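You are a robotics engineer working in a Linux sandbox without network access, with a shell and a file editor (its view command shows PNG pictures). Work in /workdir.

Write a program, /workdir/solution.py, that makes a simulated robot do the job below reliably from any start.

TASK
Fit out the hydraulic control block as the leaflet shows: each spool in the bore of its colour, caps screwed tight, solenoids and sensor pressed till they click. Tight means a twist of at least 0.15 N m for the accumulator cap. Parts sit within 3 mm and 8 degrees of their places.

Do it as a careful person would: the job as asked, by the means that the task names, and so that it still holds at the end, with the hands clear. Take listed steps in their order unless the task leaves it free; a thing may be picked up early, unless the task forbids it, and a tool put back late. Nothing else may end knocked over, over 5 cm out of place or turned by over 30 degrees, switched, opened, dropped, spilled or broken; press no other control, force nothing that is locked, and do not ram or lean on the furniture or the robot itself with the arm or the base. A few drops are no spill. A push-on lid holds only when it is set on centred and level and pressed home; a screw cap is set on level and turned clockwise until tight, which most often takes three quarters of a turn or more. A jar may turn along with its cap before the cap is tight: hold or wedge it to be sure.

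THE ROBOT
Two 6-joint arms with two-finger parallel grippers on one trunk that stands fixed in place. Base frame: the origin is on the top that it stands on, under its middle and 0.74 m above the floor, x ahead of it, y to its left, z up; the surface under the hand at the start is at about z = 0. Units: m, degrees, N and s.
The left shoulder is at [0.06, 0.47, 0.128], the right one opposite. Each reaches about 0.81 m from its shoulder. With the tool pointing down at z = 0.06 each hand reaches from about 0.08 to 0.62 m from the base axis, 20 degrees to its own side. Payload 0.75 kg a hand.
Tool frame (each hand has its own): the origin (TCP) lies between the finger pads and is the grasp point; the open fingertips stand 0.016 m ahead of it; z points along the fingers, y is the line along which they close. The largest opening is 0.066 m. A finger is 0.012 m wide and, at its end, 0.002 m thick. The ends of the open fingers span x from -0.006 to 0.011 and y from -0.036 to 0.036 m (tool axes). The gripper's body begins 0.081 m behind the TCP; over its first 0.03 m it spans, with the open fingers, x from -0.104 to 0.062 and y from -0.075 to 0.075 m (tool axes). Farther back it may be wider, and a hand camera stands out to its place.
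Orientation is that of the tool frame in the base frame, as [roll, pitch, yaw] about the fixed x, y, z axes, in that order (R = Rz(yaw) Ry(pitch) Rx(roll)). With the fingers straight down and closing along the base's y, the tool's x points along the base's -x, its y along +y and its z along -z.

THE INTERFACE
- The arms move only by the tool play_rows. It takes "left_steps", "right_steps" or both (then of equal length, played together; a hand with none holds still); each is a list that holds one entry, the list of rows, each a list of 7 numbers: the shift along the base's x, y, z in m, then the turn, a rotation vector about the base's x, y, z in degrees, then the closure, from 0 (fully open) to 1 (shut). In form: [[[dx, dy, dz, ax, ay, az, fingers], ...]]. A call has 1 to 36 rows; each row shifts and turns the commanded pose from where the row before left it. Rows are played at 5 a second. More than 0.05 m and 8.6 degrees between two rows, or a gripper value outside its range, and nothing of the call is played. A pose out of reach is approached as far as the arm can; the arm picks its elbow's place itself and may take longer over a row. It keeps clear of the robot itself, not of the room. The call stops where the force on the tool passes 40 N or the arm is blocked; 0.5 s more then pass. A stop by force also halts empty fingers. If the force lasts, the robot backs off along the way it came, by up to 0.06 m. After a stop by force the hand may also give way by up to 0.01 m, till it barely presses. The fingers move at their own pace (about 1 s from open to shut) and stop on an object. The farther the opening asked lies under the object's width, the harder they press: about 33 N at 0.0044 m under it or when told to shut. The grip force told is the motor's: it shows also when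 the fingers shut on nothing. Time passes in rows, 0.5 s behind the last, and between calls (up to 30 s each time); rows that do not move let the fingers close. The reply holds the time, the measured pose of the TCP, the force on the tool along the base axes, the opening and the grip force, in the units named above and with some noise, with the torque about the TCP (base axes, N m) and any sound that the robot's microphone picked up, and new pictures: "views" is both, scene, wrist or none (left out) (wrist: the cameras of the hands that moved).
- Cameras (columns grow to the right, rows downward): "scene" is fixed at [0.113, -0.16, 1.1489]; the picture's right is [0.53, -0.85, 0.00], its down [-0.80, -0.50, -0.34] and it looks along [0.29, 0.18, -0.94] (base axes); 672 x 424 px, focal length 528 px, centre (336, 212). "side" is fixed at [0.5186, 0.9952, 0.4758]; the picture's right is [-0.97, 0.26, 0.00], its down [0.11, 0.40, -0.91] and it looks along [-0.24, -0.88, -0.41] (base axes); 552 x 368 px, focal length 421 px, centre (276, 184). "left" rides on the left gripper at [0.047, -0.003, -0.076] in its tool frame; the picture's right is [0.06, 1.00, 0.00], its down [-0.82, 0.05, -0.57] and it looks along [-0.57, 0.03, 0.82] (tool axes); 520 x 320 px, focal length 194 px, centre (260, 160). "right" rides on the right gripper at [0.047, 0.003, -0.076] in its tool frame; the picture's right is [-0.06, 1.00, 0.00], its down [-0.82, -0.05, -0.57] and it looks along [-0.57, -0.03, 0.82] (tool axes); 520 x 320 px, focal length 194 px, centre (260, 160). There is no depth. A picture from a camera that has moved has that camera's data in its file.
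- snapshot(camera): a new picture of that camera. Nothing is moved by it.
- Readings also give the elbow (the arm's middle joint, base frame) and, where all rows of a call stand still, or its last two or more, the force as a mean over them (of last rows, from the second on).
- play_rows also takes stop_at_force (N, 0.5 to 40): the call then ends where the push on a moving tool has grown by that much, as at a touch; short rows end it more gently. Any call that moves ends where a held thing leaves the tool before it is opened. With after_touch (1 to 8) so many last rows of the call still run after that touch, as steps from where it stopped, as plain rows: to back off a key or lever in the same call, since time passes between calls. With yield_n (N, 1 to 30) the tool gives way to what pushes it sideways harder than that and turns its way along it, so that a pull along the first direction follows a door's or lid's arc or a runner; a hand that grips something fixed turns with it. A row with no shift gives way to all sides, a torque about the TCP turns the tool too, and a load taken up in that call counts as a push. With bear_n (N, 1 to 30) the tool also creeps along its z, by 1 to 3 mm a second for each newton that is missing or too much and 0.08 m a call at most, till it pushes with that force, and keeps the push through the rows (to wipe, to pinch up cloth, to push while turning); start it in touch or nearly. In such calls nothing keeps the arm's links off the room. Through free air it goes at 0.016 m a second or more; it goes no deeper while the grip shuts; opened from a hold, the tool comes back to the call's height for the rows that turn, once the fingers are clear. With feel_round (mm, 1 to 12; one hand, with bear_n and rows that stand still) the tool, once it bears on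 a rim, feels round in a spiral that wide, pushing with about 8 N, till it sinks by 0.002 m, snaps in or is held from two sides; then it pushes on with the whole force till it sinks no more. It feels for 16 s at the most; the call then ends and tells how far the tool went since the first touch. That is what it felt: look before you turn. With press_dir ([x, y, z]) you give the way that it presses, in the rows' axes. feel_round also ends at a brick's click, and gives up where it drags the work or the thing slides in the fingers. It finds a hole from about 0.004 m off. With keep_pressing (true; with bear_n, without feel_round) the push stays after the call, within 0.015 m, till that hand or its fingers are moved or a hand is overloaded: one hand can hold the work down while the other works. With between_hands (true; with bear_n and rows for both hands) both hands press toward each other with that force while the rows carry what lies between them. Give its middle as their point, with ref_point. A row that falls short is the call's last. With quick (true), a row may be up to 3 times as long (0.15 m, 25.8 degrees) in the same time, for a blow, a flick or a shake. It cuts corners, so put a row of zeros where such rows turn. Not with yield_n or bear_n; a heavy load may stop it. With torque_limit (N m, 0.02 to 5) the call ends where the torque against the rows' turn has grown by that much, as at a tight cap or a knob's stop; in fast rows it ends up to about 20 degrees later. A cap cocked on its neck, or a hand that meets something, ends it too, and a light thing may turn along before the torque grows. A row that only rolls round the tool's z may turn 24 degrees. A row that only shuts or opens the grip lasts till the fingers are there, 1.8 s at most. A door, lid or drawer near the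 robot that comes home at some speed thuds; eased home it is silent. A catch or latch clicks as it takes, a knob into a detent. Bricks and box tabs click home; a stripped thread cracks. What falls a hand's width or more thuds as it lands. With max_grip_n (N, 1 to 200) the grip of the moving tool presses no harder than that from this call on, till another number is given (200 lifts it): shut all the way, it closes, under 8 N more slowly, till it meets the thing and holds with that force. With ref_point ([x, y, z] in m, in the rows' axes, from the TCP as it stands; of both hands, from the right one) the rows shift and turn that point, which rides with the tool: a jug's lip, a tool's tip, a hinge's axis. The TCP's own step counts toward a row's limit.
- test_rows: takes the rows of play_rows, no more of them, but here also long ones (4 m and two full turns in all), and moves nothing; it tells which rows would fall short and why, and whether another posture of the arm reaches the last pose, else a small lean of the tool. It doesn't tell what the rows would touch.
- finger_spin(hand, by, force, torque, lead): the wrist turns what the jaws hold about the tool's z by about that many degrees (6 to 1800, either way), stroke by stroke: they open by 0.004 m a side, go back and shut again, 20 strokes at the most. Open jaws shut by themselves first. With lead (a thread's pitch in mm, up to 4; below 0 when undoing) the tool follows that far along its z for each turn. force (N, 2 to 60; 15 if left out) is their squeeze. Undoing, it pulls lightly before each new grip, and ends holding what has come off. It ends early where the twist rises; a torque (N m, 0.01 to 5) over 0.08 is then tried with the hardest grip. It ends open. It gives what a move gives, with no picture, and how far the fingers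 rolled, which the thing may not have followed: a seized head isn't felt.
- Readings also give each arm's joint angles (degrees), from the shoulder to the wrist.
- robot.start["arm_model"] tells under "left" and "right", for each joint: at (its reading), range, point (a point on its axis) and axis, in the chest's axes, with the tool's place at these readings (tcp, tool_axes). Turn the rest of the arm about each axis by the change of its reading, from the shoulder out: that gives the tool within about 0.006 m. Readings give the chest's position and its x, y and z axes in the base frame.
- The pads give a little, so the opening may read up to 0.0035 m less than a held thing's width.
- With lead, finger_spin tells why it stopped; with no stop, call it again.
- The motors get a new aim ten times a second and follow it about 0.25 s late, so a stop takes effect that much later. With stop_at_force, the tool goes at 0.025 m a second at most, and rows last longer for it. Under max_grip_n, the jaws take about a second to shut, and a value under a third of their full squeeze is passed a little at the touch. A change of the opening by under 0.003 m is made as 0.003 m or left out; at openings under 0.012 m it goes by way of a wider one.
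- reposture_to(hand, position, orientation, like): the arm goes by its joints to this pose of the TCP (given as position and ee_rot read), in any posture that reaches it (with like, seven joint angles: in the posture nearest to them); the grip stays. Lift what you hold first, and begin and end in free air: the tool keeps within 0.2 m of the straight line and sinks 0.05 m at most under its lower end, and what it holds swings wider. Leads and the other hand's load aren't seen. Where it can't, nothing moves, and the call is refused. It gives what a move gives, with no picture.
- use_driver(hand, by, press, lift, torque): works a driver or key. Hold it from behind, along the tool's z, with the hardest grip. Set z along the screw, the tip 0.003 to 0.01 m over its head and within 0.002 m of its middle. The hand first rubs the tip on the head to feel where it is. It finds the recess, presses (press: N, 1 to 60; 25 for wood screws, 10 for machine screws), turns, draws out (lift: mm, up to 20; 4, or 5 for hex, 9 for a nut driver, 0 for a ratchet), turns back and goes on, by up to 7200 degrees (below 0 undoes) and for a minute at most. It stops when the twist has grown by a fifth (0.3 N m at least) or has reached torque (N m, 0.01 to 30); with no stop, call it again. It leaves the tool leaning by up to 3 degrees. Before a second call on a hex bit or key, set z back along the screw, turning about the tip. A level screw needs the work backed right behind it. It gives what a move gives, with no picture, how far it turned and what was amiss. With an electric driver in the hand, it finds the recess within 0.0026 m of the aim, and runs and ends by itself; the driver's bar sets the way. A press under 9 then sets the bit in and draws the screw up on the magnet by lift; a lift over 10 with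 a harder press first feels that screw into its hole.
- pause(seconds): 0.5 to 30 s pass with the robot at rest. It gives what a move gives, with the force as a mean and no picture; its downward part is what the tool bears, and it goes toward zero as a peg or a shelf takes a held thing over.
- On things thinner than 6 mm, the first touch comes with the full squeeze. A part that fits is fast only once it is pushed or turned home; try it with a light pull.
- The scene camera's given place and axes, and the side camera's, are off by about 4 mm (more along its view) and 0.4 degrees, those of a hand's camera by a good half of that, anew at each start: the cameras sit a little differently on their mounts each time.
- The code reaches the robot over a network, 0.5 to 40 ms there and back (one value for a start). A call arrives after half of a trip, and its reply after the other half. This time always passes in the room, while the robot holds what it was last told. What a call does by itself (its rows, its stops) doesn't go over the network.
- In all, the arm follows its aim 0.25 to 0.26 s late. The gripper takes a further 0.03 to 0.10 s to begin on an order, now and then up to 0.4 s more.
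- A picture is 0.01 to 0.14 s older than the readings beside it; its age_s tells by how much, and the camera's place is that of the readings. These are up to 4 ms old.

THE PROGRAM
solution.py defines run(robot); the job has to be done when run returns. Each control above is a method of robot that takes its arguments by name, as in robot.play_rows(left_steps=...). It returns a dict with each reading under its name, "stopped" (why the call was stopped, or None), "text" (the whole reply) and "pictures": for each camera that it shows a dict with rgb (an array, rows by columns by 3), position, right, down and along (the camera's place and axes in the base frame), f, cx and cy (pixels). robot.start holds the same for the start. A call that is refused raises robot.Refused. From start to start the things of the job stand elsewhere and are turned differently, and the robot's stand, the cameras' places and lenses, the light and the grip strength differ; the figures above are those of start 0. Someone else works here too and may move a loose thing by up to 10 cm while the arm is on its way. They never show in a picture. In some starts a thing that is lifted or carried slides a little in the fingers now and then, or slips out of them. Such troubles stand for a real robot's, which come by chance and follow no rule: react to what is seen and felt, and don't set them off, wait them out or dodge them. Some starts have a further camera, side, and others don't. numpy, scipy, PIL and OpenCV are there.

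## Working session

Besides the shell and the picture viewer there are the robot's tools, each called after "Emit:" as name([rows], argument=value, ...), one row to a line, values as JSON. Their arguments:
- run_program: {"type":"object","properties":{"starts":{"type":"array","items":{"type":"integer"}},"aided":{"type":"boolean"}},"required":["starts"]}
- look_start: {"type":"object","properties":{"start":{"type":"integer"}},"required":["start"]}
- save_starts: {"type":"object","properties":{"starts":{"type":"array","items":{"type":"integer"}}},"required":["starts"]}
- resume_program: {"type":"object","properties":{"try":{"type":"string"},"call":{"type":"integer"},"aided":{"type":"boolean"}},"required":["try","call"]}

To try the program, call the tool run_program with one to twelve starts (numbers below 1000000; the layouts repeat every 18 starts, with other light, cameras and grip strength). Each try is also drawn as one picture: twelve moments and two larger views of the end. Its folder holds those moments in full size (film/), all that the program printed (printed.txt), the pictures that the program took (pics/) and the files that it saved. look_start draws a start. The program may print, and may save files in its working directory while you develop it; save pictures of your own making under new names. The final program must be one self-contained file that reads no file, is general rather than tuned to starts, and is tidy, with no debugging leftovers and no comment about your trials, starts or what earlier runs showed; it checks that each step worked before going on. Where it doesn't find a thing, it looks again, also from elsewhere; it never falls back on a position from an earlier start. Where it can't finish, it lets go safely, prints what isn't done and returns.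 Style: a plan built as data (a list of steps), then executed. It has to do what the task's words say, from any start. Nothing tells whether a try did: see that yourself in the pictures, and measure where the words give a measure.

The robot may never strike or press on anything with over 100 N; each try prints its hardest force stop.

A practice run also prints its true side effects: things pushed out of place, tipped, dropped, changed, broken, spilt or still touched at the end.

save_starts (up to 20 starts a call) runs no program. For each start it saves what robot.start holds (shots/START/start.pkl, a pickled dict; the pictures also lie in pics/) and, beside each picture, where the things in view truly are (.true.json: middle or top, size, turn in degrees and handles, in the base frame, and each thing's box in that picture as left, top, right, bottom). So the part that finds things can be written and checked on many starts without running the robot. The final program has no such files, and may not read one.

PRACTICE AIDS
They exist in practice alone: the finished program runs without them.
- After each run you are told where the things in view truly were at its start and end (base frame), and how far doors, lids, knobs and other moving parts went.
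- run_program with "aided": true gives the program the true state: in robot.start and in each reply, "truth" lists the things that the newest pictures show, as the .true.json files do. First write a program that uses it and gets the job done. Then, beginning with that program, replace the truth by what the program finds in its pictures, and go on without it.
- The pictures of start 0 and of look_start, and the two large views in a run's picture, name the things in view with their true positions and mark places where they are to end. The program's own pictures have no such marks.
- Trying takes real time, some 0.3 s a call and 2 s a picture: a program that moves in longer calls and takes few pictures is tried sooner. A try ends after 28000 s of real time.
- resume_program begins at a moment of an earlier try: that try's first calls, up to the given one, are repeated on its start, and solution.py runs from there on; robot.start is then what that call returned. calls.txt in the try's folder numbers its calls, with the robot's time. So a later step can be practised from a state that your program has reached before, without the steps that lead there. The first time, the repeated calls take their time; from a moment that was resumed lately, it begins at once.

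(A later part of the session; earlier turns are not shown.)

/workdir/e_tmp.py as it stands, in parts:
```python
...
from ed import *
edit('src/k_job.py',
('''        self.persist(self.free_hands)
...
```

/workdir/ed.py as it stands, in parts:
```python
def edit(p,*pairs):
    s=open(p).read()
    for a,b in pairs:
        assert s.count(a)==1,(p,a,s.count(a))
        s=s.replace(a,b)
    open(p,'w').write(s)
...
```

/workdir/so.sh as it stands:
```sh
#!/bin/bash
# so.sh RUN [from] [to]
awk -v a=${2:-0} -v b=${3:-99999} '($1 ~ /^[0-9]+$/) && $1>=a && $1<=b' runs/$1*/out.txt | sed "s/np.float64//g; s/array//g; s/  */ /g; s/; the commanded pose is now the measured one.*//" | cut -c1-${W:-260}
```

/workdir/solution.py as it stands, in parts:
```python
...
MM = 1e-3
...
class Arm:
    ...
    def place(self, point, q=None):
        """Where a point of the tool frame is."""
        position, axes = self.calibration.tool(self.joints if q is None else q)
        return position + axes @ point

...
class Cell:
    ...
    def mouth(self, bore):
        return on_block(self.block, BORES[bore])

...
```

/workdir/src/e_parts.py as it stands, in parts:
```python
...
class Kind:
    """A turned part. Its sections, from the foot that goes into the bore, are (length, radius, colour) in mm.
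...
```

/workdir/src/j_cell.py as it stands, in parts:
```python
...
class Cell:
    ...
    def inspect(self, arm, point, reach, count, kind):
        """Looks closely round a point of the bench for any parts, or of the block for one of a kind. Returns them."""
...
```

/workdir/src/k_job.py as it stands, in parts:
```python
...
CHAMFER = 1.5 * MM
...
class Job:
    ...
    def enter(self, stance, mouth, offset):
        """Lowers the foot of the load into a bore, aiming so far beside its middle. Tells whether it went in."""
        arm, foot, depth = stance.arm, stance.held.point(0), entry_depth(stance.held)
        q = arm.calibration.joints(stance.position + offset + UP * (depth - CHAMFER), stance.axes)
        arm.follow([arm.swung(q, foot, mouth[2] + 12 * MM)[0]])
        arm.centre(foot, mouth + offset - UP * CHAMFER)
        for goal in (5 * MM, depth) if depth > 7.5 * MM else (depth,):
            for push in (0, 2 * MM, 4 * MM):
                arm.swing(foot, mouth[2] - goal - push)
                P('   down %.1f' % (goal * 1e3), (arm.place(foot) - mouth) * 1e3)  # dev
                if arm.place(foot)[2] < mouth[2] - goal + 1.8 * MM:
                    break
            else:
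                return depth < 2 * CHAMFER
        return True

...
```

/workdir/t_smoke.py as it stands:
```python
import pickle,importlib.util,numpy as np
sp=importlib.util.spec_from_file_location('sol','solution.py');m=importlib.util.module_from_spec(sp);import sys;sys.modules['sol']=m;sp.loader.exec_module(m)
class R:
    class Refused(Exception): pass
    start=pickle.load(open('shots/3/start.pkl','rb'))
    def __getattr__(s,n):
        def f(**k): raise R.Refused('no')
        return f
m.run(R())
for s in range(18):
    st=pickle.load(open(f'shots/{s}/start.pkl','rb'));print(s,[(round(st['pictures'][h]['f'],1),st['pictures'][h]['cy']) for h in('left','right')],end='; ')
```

```bash
cd /workdir; cat src/e_parts.py; sed -n 235,372p src/h_find.py
```

```text
# ---------------------------------------------------------------- the parts

@dataclass(frozen=True)
class Kind:
    """A turned part. Its sections, from the foot that goes into the bore, are (length, radius, colour) in mm.

    `grip` is how far over the foot the fingertips take it and `entry` how deep they may put it in. One that stays in
    sight ends `seat` deep. `ends` is the colour in which its upper faces mirror the light, `hollow` the radius of a
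    hole in its head, and one that `lies` is no good at standing."""
    name: str
    grip: float
    entry: float
    sections: tuple
    seat: float = None
    ends: str = None
    hollow: float = None
    lies: bool = False

    @cached_property
    def steps(self):
        """Where the sections begin and end, from the middle."""
        ends = np.cumsum([0] + [s[0] for s in self.sections]) * MM
        return ends - ends[-1] / 2

    @cached_property
    def radii(self):
        return np.array([s[1] for s in self.sections]) * MM

    @cached_property
    def seams(self):
        """The steps at which only the colour changes."""
        return self.steps[1:-1][np.diff(self.radii) == 0]

    @property
    def length(self):
        return 2 * self.steps[-1]

    @property
    def radius(self):
        return self.radii.max()

    @property
    def width(self):
        """The width between the fingertips."""
        return 2 * self.radii[np.searchsorted(self.steps, self.grip - self.length / 2) - 1]

    @property
    def colours(self):
        return [section[2] for section in self.sections] + [self.ends] * (self.ends is not None)

    @property
    def reversible(self):
        return self.sections == self.sections[::-1]

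    @property
    def resting_axes(self):
        """The ways it can stand, and ways it can lie."""
        standing = [UP] + [-UP] * (not self.reversible)
        return standing, [heading(a) for a in np.arange(0, 180 * len(standing), 22.5) * DEG]


KINDS = {kind.name: kind for kind in (
    Kind("accumulator spring", 13.5 * MM, 10 * MM, ((22, 10, "orange"),)),
    Kind("piston", 11 * MM, 9 * MM, ((1.5, 10.2, "steel"), (5, 11.5, "steel"), (3, 11.5, "black"), (5, 11.5, "steel"),
                                     (1.5, 10.2, "steel")), ends="bright"),
    Kind("cap", 11.5 * MM, 2 * MM, ((6, 11, "steel"), (13.3, 15, "grey"), (0.7, 14.3, "grey")),
         seat=6.5 * MM, ends="pale"),
    Kind("valve spring", 12.5 * MM, 10 * MM, ((20, 7, "wire"),)),
    *(Kind(f"{colour} spool", 18 * MM, 11 * MM, ((34, 7.5, colour),)) for colour in COLOURS),
    Kind("solenoid", 25 * MM, 7 * MM, ((9.5, 7.5, "steel"), (29, 14, "gold"), (5, 13.5, "black"), (9.5, 6, "black")),
         seat=8 * MM, lies=True),
    Kind("strainer", 22 * MM, 11 * MM, ((3, 9.5, "bright"), (20, 9.5, "mesh"), (13, 9.5, "white")), seat=22 * MM),
    Kind("sensor", 26 * MM, 13 * MM, ((14, 4.75, "gold"), (5, 9.5, "gold"), (15, 8.5, "teal"), (7, 6, "teal")),
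         seat=14 * MM, lies=True))}


def frame_about(axis):
    """Some axes whose z is the given one; unless that is upright, their y is level."""
    y = unit(np.cross(UP, axis) if abs(axis[2]) < 0.99 else np.cross(axis, [1.0, 0, 0]))
    return np.stack([np.cross(y, axis), y, axis], 1)


@dataclass(eq=False)
class Part:
    """A part at a place. Its axis points from its foot to its head."""
    kind: Kind
    centre: np.ndarray
    axis: np.ndarray

    @classmethod
    def resting(cls, kind, x, y, axis, ground=0.0):
        part = cls(kind, np.array([x, y, 0.0]), np.asarray(axis, float))
        part.centre[2] = ground + part.depth(part.axis[2])
        return part

    @classmethod
    def entered(cls, kind, mouth, depth):
        return cls(kind, mouth + UP * (kind.length / 2 - depth), UP)

    @property
    def endwise(self):
        """Whether a part that is given in the tool frame is held by its ends."""
        return abs(self.axis[1]) > 0.7

    @property
    def span(self):
        """The width between the fingertips of a part that is given in the tool frame."""
        return self.kind.length if self.endwise else self.kind.width

    def depth(self, rise):
        """How far the part reaches below its middle when its axis rises by this much."""
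        rise = np.asarray(rise)[..., None]
        ends = np.maximum(-rise * self.kind.steps[:-1], -rise * self.kind.steps[1:])
        return (ends + self.kind.radii * np.sqrt(np.maximum(1 - rise ** 2, 0))).max(-1)

    def point(self, height):
        """The point of the axis at a height over the foot."""
        return self.centre + (height - self.kind.length / 2) * self.axis

    def moved(self, position, axes):
        """The part in the base frame, if it is given in a frame with this pose."""
        return Part(self.kind, position + axes @ self.centre, axes @ self.axis)

    def seen_from(self, position, axes):
        return Part(self.kind, (self.centre - position) @ axes, self.axis @ axes)

    def solids(self):
        steps, axes = self.kind.steps, frame_about(self.axis)
        return [Solid(self.centre + self.axis * (a + b) / 2, axes, np.array([r, r, (b - a) / 2]), r)
                for a, b, r in zip(steps, steps[1:], self.kind.radii)]

    def meets(self, other):
        """Whether the other part's middle lies in this one, so that both can only be one and the same."""
        return min(solid.distance(other.centre) for solid in self.solids()) < 0.5 * other.kind.radius

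    def rims(self):
        """Points round the ends of the sections."""
        ring = np.array([heading(a) for a in np.arange(0, 360, 45) * DEG])
        return np.vstack([(ring * solid.half[0] + end * solid.half * UP) @ solid.axes.T + solid.centre
                          for solid in self.solids() for end in (-1, 1)])

    def cast(self, origin, rays, swell=0.0):
        """How many ray lengths away each ray meets the part (inf if it doesn't), on which section, and if on an end."""
        start = origin - self.centre
        z0, dz = start @ self.axis, rays @ self.axis + 1e-12
        a, b = (rays * rays).sum(-1) - dz * dz + 1e-12, rays @ start - z0 * dz
        steps, radii = self.kind.steps[:, None], self.kind.radii[:, None] + swell
        square = b * b - a * (start @ start - z0 * z0 - radii ** 2)
        root, low, high = np.sqrt(np.maximum(square, 0)), (steps[:-1] - swell - z0) / dz, (steps[1:] + swell - z0) / dz
        wall, end = (-b - root) / a, np.minimum(low, high)
        enter, leave = np.maximum(wall, end), np.minimum((-b + root) / a, np.maximum(low, high))
        enter = np.where((square > 0) & (enter < leave), enter, np.inf)
        section = enter.argmin(0)
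        return enter.min(0), section, (end > wall)[section, np.arange(len(rays))]
            for view in views:
                hide_part(view, part)
            weights = {template: weight for template, weight in weights.items() if not part.meets(template.part)}
    return found


def find_parts(views, low, high, ground, ledges, kinds):
    """The loose parts between two corners of the bench or of the block's top, each with the share of it that fits.

    Two parts that touch make one sighting, so what is left beside the parts found is looked at again."""
    views = [replace(view, labels=view.labels.copy()) for view in views]
    found = best_parts(views, sightings(views, low, high, ground), ledges, kinds)
    solids = [solid for part in found for solid in part.solids()]
    if solids and not ground:
        spots = [spot for spot in sightings(views, low, high, ground) if least_distance(solids, spot[0]) < 0.02]
        found.update((part, share) for part, share in best_parts(views, spots, ledges, kinds).items()
                     if share > 0.45 and least_distance(solids, part.rims()) > -2 * MM)
    return found


def edge_points(part, eye):
    """Points on the edges of a part that show from a place, with the edges' directions there."""
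    kind, points, tangents, frame = part.kind, [], [], frame_about(part.axis)
    sight = (eye - part.centre) @ frame
    end_on = np.hypot(*sight[:2]) < 0.45 * abs(sight[2])
    rings = [(kind.steps[-1], kind.hollow)] if kind.hollow else []
    for low, high, radius in zip(kind.steps, kind.steps[1:], kind.radii):
        rings += [(height, radius) for height in (low, high) if not (end_on and height in kind.seams)]
        grazing = np.arccos(min(radius / np.hypot(*sight[:2]), 1))
        for side in (-1, 1) if grazing else ():
            heights = np.arange(low + 0.6 * MM, high, 1.2 * MM)[:, None]
            points.append(radius * heading(np.arctan2(sight[1], sight[0]) + side * grazing) + heights * UP)
            tangents.append(np.tile(UP, (len(heights), 1)))
    for height, radius in rings:
        ring = np.array([heading(a) for a in np.arange(0, 2 * np.pi, 1.2 * MM / radius)])
        points.append(radius * ring + height * UP)
        tangents.append(np.cross(UP, ring))
    points, tangents = part.centre + np.vstack(points) @ frame.T, np.vstack(tangents) @ frame.T
    shows = part.cast(eye, points - eye, -0.1 * MM)[0] > 0.995
    return points[shows], tangents[shows]


class Edges:
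    """The edges of a part in some views, with how sharply the pictures change across them nearby."""
    OFFSETS = np.arange(-14, 14.01, 0.25)

    def __init__(self, part, views):
        self.part, self.probes = part, []
        for view in views:
            points, tangents = edge_points(part, view.position)
            pixels = view.project(points)
            along = view.project(points + MM * tangents) - pixels
            along /= np.linalg.norm(along, axis=1, keepdims=True) + 1e-9
            normals = along[:, ::-1] * [1, -1]
            lines = pixels[:, None] + self.OFFSETS[:, None] * normals[:, None]
            image = cv2.GaussianBlur(np.log(view.rgb.astype(np.float32) + 25), (0, 0), 0.6)
            change = sum(sample(image, lines + side * along[:, None] + step * normals[:, None]) * step
                         for side in (-1, 0, 1) for step in (-0.6, 0.6))
            sharp = np.linalg.norm(change, axis=-1).astype(np.float32)
            sharp = (sharp / (cv2.dilate(sharp, np.ones((1, 17))) + 0.15)) ** 2
            self.probes.append((view, points - part.centre, pixels, normals, np.where(view.sees(lines), sharp, 0.3)))

    def worth(self, shifts, turns):
        """For each shift, with its turn about the middle, how well the edges fit, up to 100."""
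        total = 0.0
        for view, points, pixels, normals, sharp in self.probes:
            moved = view.project(points @ turns.transpose(0, 2, 1) + (self.part.centre + shifts)[:, None])
            columns = (((moved - pixels) * normals).sum(-1) - self.OFFSETS[0]) / 0.25
            rows = np.broadcast_to(np.arange(len(points)), columns.shape)
            total += sample(sharp, np.stack([columns, rows], -1)).mean(1)
        return 100 * total / len(self.probes)


def edge_fit(part, views, across=0.0, heights=(0.0,)):
    """How well a part's edges fit at best, within so far across and at these heights over its place, and that place."""
    span = np.linspace(-across, across, 2 * int(across / MM) + 1)
    shifts = np.vstack([plane_grid(span, span, height).reshape(-1, 3) for height in heights])
    fit = Edges(part, views).worth(shifts, np.tile(np.eye(3), (len(shifts), 1, 1)))
    return fit.max(), replace(part, centre=part.centre + shifts[fit.argmax()])


def settle(part, views):
    """The pose that the edges show of a part on the block, however it lies near its place, and how well they fit."""
    starts = (Part.resting(part.kind, *part.centre[:2], axis, BLOCK_TOP)
              for axes in part.kind.resting_axes for axis in axes)
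    heights, doubt = np.array([0, -3, -7]) * MM, resting_doubt(part, [])
    fits = sorted((edge_fit(start, views, 8 * MM, heights) for start in starts), key=lambda fit: -fit[0])
    fits = [edge_fit(refine(start, Edges, views, doubt, MM, turn), views)
            for _, start in fits[:3] for turn in (3 * DEG, 12 * DEG)]
    return max(fits, key=lambda fit: fit[0] - doubt(fit[1].centre[None], fit[1].axis[None])[0])[::-1]


def polish(part, views, ledges):
    """The pose of a resting part made exact by its edges."""
    resting = resting_doubt(part, ledges)

    def doubt(centres, axes):
        return (resting(centres, axes) + (np.linalg.norm(centres - part.centre, axis=1) / (1.5 * MM)) ** 2
                + (np.linalg.norm(axes - part.axis, axis=1) / (5 * DEG)) ** 2)

    return refine(part, Edges, views, doubt, MM, 2.5 * DEG)


def which_way(part, views, ledges):
    """The part as it is, turned end for end or leaning on a ledge, whichever its colours and edges speak for."""
    ways = [part]
    if views and not part.kind.reversible:
        turned = replace(part, axis=-part.axis)
        ways.append(refine(turned, Template, views, resting_doubt(part, ledges), 3 * MM, 4 * DEG))
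    if views and part.axis[2] > 0.9 and any(0.3 < beside(part, ledge) < 1 for ledge in ledges):
        slants = (Part.resting(part.kind, *part.centre[:2], unit(UP + 0.45 * heading(angle)))
                  for angle in np.arange(0, 360, 30) * DEG)
        ways.append(max((edge_fit(slant, views, 4 * MM) for slant in slants), key=lambda fit: fit[0])[1])
    if len(ways) == 1:
        return part
    return max((polish(way, views, ledges) for way in ways),
               key=lambda way: Template(way, views).score()[1] * edge_fit(way, views)[0] * likelihood(way))


def measure_held(held, view, camera):
    """A held part's pose in the tool frame, where the camera has this place.

    The picture tells little of its distance, so that stays as it was unless the part has plainly slid."""
    view, sight = replace(view, position=camera[0], axes=camera[1]), unit((held.centre - camera[0]) * [1, 0, 1])
    ways = np.array([np.cross([0, 1, 0], sight), [0, 1, 0], sight])
    spans = (np.arange(-7, 7.1, 0.7) * MM, np.array([-0.5, 0, 0.5]) * MM, np.arange(-8, 8.1, 2) * MM,
             np.arange(-27, 28, 3) * DEG)
    part = held
    for scale in (1, 0.3, 0.1):
        tries = np.stack(np.meshgrid(*spans), -1).reshape(-1, 4) * [scale, scale ** 0.5, scale, scale]
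        shifts, turns = tries[:, :3] @ ways, Rotation.from_rotvec(tries[:, 3:] * [0, 1, 0]).as_matrix()
        centres, axes, fit = part.centre + shifts, turns @ part.axis, Edges(part, [view]).worth(shifts, turns)
        across, _, along = np.abs((centres - held.centre) @ ways.T).T
        doubt = ((centres[:, 1] / (0.6 * MM)) ** 2 + 2 * surprise(across, 1.5 * MM)
                 + (along / np.maximum(MM, 0.7 * across)) ** 2 + 2 * surprise(np.cross(held.axis, axes)[:, 1], 2 * DEG))
        best = np.argmax(fit - doubt)
        part = Part(held.kind, centres[best], axes[best])
    return part
```

```bash
cd /workdir; cat t_s5.py; cat t_s4.py; grep -n "def entry_depth" -A12 src/*.py; W=200 ./so.sh 030_start78 | grep -n -i -A40 "sensor" | tail -90
```

```text
exec(open('t_s4.py').read().split("if __name__")[0])
exec(open('t_s2.py').read().split("if __name__")[0].split('\n',1)[1])
k=mk(4,8.3,1,7.5,5.8,6.5)
r=Run('030_start89');ims=[]
for c,cen,lean in ((1075,(-2.8,0,17.2),-45.5),(1085,(-2.8,0,17.2),-45.5),(1126,(-2.8,0,17.2),-45.5),(1341,(-2.96,0,18.95),-38.5)):
    v=r.view(c);cam=v.arm.calibration.camera(np.zeros(3),np.eye(3));vv=replace(v,position=cam[0],axes=cam[1]);l=lean*DEG
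    p=Part(k,np.array(cen)*MM,np.array([-np.sin(l),0,-np.cos(l)]));o=land(p,vv,cam,np.arange(-22,9,2))
    print(c,' '.join('%.0f:%.0f/%.0f(%.1f)'%(a,b,b0,t[0]) for a,b,b0,t,_ in o));q=max(o,key=lambda x:x[1])[4]
    ims.append(np.vstack([zoom(vv,[],p.centre,350,0.02),zoom(vv,[q],p.centre,350,0.02)]))
mont(ims,4)
exec(open('rl.py').read())
D=[d for d in pickle.load(open('/tmp/sens.pkl','rb')) if d['t']=='held' and abs(lean_of(Part(None,d['c'],d['a']))+45)<20]
K=KINDS['sensor']
def mk(h,rb,ch,rc,rt,lt,rf=9.5):
    sec=((14,4.75,'gold'),(5,rf,'gold'),(22-lt-ch,rb,'teal'))+(((ch,rc,'teal'),) if ch else ())+((lt,rt,'teal'),)
    return replace(K,sections=sec,hollow=h*MM if h else None)
def ev(k,show=False):
    R=[]
    for d in D:
        v=View(**d['V'][0]);p=Part(k,d['c'],d['a']);q=measure_held(p,v,(v.position,v.axes));R.append((lean_of(q)-lean_of(p),*((q.point(0)-p.point(0))*1e3),edge_fit(q,[v])[0]))
        if show and (abs(R[-1][0])>2.5 or 'start89' in d['name']): print('   ',d['name'],d['call'],lean_of(p),np.array(R[-1]))
    R=np.array(R);return 'fit %.1f med %s mad %s n>3deg %d'%(R[:,4].mean(),np.median(R[:,:4],0),np.median(abs(R[:,:4]-np.median(R[:,:4],0)),0),(abs(R[:,0])>3).sum())
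if __name__=='__main__':
  for a in sys.argv[1:]:
    print(a,ev(mk(*eval(a)),a.endswith(',')),flush=True)
src/i_plan.py:116:def entry_depth(held):
src/i_plan.py-117-    """How deep a held part is put into its bore before the fingers let it go."""
src/i_plan.py-118-    return min(free_length(held) - 1.5 * MM, held.kind.entry)
src/i_plan.py-119-
src/i_plan.py-120-
src/i_plan.py-121-def entry_stance(arm, held, mouth, solids):
src/i_plan.py-122-    """The best stance that has a held part entered into the bore with this mouth, or None.
src/i_plan.py-123-
src/i_plan.py-124-    The hand camera judges the place of the foot best when it looks along the part."""
src/i_plan.py-125-    depth = entry_depth(held)
src/i_plan.py-126-    if depth < min(3.5 * MM, held.kind.entry):
src/i_plan.py-127-        return None
src/i_plan.py-128-    stance = best_stance(arm, held, Part.entered(held.kind, mouth, depth), solids, 4 * MM)
301:1285 == ('put in', 'sensor', 'sensor') t1903 real3600
302:1285 plan ('right', 'sensor', ([ 475., -201., 9.]), -60.0, (7.2), None)
303:1291 found sensor [ 475. -202. 8.] z-0.06 s0.85
304:1318 plan ('right', 'sensor', ([ 475., -202., 8.]), -60.0, (9.3), None)
305-1322 grip: polish [-0. -0.08 0.07] miss [ 0.28 -0.95 0.1 ]
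306-1328 held [-2.32 -0. 16.01] -60.5 -> [-1.59 -0.27 17.05] -59.9 
307-1328 enter 0.0 0.0
308-1331 down 5.0 [0.5 0.52 0.04]
309-1332 down 5.0 [0.9 1.34 0.06]
310-1333 down 5.0 [1.69 2.25 0.07]
311-1334 doubted
312-1337 held [-2.32 -0. 16.01] -60.5 -> [-2.31 0. 16.46] -60.5 
313-1340 held [-2.31 0. 16.46] -60.5 -> [-2.22 -0.38 16.73] -59.9 
314-1340 enter 0.0 0.0
315-1342 down 5.0 [-0.29 0.54 -1.46]
316-1343 down 5.0 [ 0.21 0.62 -5. ]
317-1344 down 13.0 [ 0.5 0.51 -7.15]
318-1345 down 13.0 [ 0.72 0.62 -7.26]
319-1346 down 13.0 [ 1.04 0.75 -7.3 ]
320-1349 held [-2.31 0. 16.46] -60.5 -> [-2.31 -0.38 16.46] -60.5 
321-1349 enter -1.5 0.0
322-1352 down 5.0 [ 0.82 0.98 -1.19]
323-1353 down 5.0 [ 0.89 1.21 -1.55]
324-1354 down 5.0 [ 2.18 1.43 -1.5 ]
325-1357 held [-2.31 0. 16.46] -60.5 -> [-2.47 -0.23 16.15] -62.6 
326-1357 enter 1.5 0.0
327-1360 down 5.0 [-1. 0.46 0.15]
328-1361 down 5.0 [ 0.26 0.62 -0.92]
329-1362 down 5.0 [ 1.32 0.49 -6.45]
330-1363 down 13.0 [ 1.57 0.67 -6.61]
331-1364 down 13.0 [ 1.83 0.89 -6.78]
332-1365 down 13.0 [ 1.92 0.9 -6.72]
333-1368 held [-2.31 0. 16.46] -60.5 -> [-2.35 -0.38 16.22] -61.1 
334-1368 enter 0.0 1.5
335-1370 down 5.0 [ 0.39 -0.94 -1.07]
336-1371 down 5.0 [ 0.8 -0.04 -1.86]
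337-1372 down 5.0 [ 0.74 0.28 -6.97]
338-1373 down 13.0 [ 0.89 0.71 -7.04]
339-1374 down 13.0 [ 1.02 0.57 -7.13]
340-1375 down 13.0 [ 1.21 0.59 -7.27]
341-1378 held [-2.31 0. 16.46] -60.5 -> [-2.31 -0.27 16.46] -60.5 
342-1378 enter 0.0 -1.5
343-1381 down 5.0 [-0.02 1.26 -1.3 ]
344-1382 down 5.0 [ 0.66 0.32 -5.02]
--
385:1448 TROUBLE the sensor didn't go into its bore
386-1452 held [-2.81 -0.43 16.66] -60.8 -> [-3.4 -0.32 16.13] -60.8 
387:1456 == ('put in', 'sensor', 'sensor') t2219 real4331
388:1484 plan ('right', 'sensor', ([ 240., -120., 10.]), 90.0, (8.0), ([ 0.22, -0.14, 0.01]))
389:1489 found sensor [ 238. -121. 9.] z-0.03 s0.84
390:1517 plan ('right', 'sensor', ([ 238., -121., 9.]), 90.0, (8.0), ([ 0.22, -0.14, 0.01]))
391-1521 grip: polish [-0.07 -0.19 0.1 ] miss [-0.37 -0.44 0.64]
392-1525 held [ 8.06 0. 13.54] 90.3 -> [ 8.25 -0.27 14.92] 90.3 
393:1536 plan ('right', 'sensor', ([ 220., -140., 10.]), -45.0, (3.9), None)
394:1541 found sensor [ 218. -141. 10.] z-0.05 s0.77
395:1545 plan ('right', 'sensor', ([ 218., -141., 10.]), -45.0, (4.4), None)
396-1550 grip: polish [-0.24 0.08 -0.42] miss [0.16 0.26 0.05]
397-1555 held [-2.51 -0. 18.72] -45.4 -> [-2.34 -0.23 19.47] -45.4 
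398-1555 enter 0.0 0.0
399-1558 down 5.0 [ 0.54 -0.39 -3.25]
400-1559 down 13.0 [ -0.21 0.41 -10.96]
401-1560 down 13.0 [ -0.2 0.53 -13.02]
402-1564 truth True []
403:1564 == ('press home', 'sensor', 'sensor') t2334 real4541
404-1569 press 10 right 10.0 [-0.39 0.26 -1.24] [-1.9, -2.5, 9.2]
405-1570 ! play_rows {'heard': 'snap'}
406-1570 press 15 right 10.0 [-0.78 -0.01 -2.29] [-1.5, -1.5, 14.2]
407-1572 DONE real4576
```

```bash
cd /workdir; sed -i 's/np.arange(-22,9,2)/np.arange(-4,27,2)/' t_s5.py; time python3 t_s5.py; cat t_s2.py
```

```text
1075 -50:29/29(-0.4) -48:29/29(0.3) -46:30/30(0.7) -44:29/30(1.4) -42:29/30(2.1) -40:28/30(1.4) -38:29/29(2.1) -36:30/30(2.4) -34:30/28(4.9) -32:32/31(2.1) -30:30/30(2.4) -28:30/29(5.6) -26:31/30(6.3) -24:29/30(6.6) -22:30/31(7.0) -20:30/30(7.0)
1085 -50:27/27(-1.4) -48:27/27(-0.7) -46:27/27(1.4) -44:27/27(2.1) -42:25/28(2.8) -40:27/28(4.2) -38:29/27(4.5) -36:30/28(4.9) -34:30/30(4.9) -32:33/32(5.9) -30:33/32(5.9) -28:32/31(6.3) -26:33/31(7.0) -24:32/31(7.0) -22:29/30(6.6) -20:28/29(7.0)
1126 -50:29/29(0.3) -48:29/29(1.0) -46:29/29(1.7) -44:29/29(2.1) -42:28/28(2.8) -40:29/28(3.5) -38:30/29(3.8) -36:30/30(4.5) -34:30/30(7.0) -32:33/32(5.2) -30:33/33(6.3) -28:37/36(7.0) -26:34/35(7.0) -24:34/33(7.0) -22:31/35(7.0) -20:28/34(7.0)
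1341 -42:36/35(-0.7) -40:39/39(-0.0) -38:38/38(0.3) -36:36/36(1.7) -34:38/38(1.7) -32:41/39(2.1) -30:39/36(2.4) -28:36/37(2.8) -26:36/38(3.5) -24:35/38(4.2) -22:33/37(2.1) -20:33/37(1.7) -18:33/36(3.1) -16:33/37(3.1) -14:33/37(2.1) -12:31/38(2.4)
exec(open('rl.py').read())
def land(p,vv,cam,leans=np.arange(-27,28,3)):
    sight=unit((p.centre-cam[0])*[1,0,1]);ways=np.array([np.cross([0,1,0],sight),[0,1,0],sight]);o=[]
    for d in leans:
        q=replace(p,axis=rot_y(d*DEG)@p.axis)
        tr=np.stack(np.meshgrid(np.arange(-7,7.1,.35)*MM,np.array([-.5,0,.5])*MM,np.arange(-4,4.1,1)*MM),-1).reshape(-1,3);sh=tr@ways
        f=Edges(q,[vv]).worth(sh,np.tile(np.eye(3),(len(sh),1,1)));b=f.argmax()
        f0=Edges(p,[vv]).worth(sh,np.tile(rot_y(d*DEG),(len(sh),1,1)))
        o.append((lean_of(q),f[b],f0.max(),tr[b]*1e3,replace(q,centre=q.centre+sh[b])))
    return o
if __name__=='__main__':
  r=Run('030_start89');ims=[]
  for c,cen,lean in ((1075,(-2.8,0,17.2),-45.5),(1085,(-2.8,0,17.2),-45.5),(1341,(-2.96,0,18.95),-38.5)):
    v=r.view(c);cam=v.arm.calibration.camera(np.zeros(3),np.eye(3));vv=replace(v,position=cam[0],axes=cam[1]);l=lean*DEG
    p=Part(KINDS['sensor'],np.array(cen)*MM,np.array([-np.sin(l),0,-np.cos(l)]));o=land(p,vv,cam)
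    print(c,' '.join('%.0f:%.0f/%.0f(%.1f)'%(a,b,b0,t[0]) for a,b,b0,t,_ in o));q=max(o,key=lambda x:x[1])[4]
    ims.append(np.vstack([zoom(vv,[],p.centre,350,0.025),zoom(vv,[q],p.centre,350,0.025)]))
  mont(ims,4)
real	0m5.542s
user	0m5.238s
sys	0m0.626s
```

```bash
cd /workdir; python3 - <<'E'
from ed import *
import inspect
print(inspect.getsource(edit))
E
python3 t_s4.py "0,8.5,0,0,6,7" "4,8.5,1,7.5,6,7" "4,8.4,1,7.5,6,7" 2>&1 | tail
```

```text
def edit(p,*pairs):
    s=open(p).read()
    for a,b in pairs:
        assert s.count(a)==1,(p,a,s.count(a))
        s=s.replace(a,b)
    open(p,'w').write(s)

0,8.5,0,0,6,7 fit 36.5 med [-0.15 -0.13  0.    0.34] mad [0.45 0.39 0.16 0.16] n>3deg 0
4,8.5,1,7.5,6,7 fit 39.9 med [-0.3  -0.2   0.    0.22] mad [0.3  0.23 0.14 0.2 ] n>3deg 0
4,8.4,1,7.5,6,7 fit 39.9 med [-0.3 -0.2  0.   0.1] mad [0.3  0.18 0.14 0.21] n>3deg 0
```

```bash
cd /workdir; python3 - <<'E'
from ed import *
edit('src/e_parts.py',('''    Kind("sensor", 26 * MM, 13 * MM, ((14, 4.75, "gold"), (5, 9.5, "gold"), (15, 8.5, "teal"), (7, 6, "teal")),
         seat=14 * MM, lies=True))}''','''    Kind("sensor", 26 * MM, 13 * MM, ((14, 4.75, "gold"), (5, 9.5, "gold"), (14, 8.5, "teal"), (1, 7.5, "teal"),
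                                      (7, 6, "teal")), seat=14 * MM, hollow=4 * MM, lies=True))}'''))
edit('src/k_job.py',('''        """Lowers the foot of the load into a bore, aiming so far beside its middle. Tells whether it went in."""
''','''        """Lowers the foot of the load into a bore, aiming so far beside its middle. Tells whether it went in.

        A part that binds well below the chamfer counts as in: it sets itself straight once the fingers let it go."""
'''),('''                return depth < 2 * CHAMFER
''','''                return depth < 2 * CHAMFER or arm.place(foot)[2] < mouth[2] - 4 * CHAMFER
'''))
E
python3 build.py --final; python3 lint.py; time python3 t_smoke.py 2>&1 | tail -20; wc solution.py; grep -n "dev\b\|P(" solution.py | head
```

```text
unused global _
2325 lines, longest 120
Not done: put in, valve spring, green bore.
Not done: put in, valve spring, blue bore.
Not done: put in, valve spring, gold bore.
Not done: put in, red spool, red bore.
Not done: put in, green spool, green bore.
Not done: put in, blue spool, blue bore.
Not done: put in, gold spool, gold bore.
Not done: put in, solenoid, red bore.
Not done: press home, solenoid, red bore.
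Not done: put in, solenoid, green bore.
Not done: press home, solenoid, green bore.
Not done: put in, solenoid, blue bore.
Not done: press home, solenoid, blue bore.
Not done: put in, solenoid, gold bore.
Not done: press home, solenoid, gold bore.
Not done: put in, strainer, strainer bore.
Not done: push down, strainer, strainer bore.
Not done: put in, sensor, sensor bore.
Not done: press home, sensor, sensor bore.
0 [(194.3, 160.0), (194.3, 160.0)]; 1 [(194.3, 160.0), (194.3, 160.0)]; 2 [(194.3, 160.0), (194.3, 160.0)]; 3 [(194.3, 160.0), (194.3, 160.0)]; 4 [(194.3, 160.0), (194.3, 160.0)]; 5 [(194.3, 160.0), (194.3, 160.0)]; 6 [(194.3, 160.0), (194.3, 160.0)]; 7 [(194.3, 160.0), (194.3, 160.0)]; 8 [(194.3, 160.0), (194.3, 160.0)]; 9 [(194.3, 160.0), (194.3, 160.0)]; 10 [(194.3, 160.0), (194.3, 160.0)]; 11 [(194.3, 160.0), (194.3, 160.0)]; 12 [(194.3, 160.0), (194.3, 160.0)]; 13 [(194.3, 160.0), (194.3, 160.0)]; 14 [(194.3, 160.0), (194.3, 160.0)]; 15 [(194.3, 160.0), (194.3, 160.0)]; 16 [(194.3, 160.0), (194.3, 160.0)]; 17 [(194.3, 160.0), (194.3, 160.0)];   2325  14169 112781 solution.py
real	0m0.802s
user	0m0.859s
sys	0m0.090s
```

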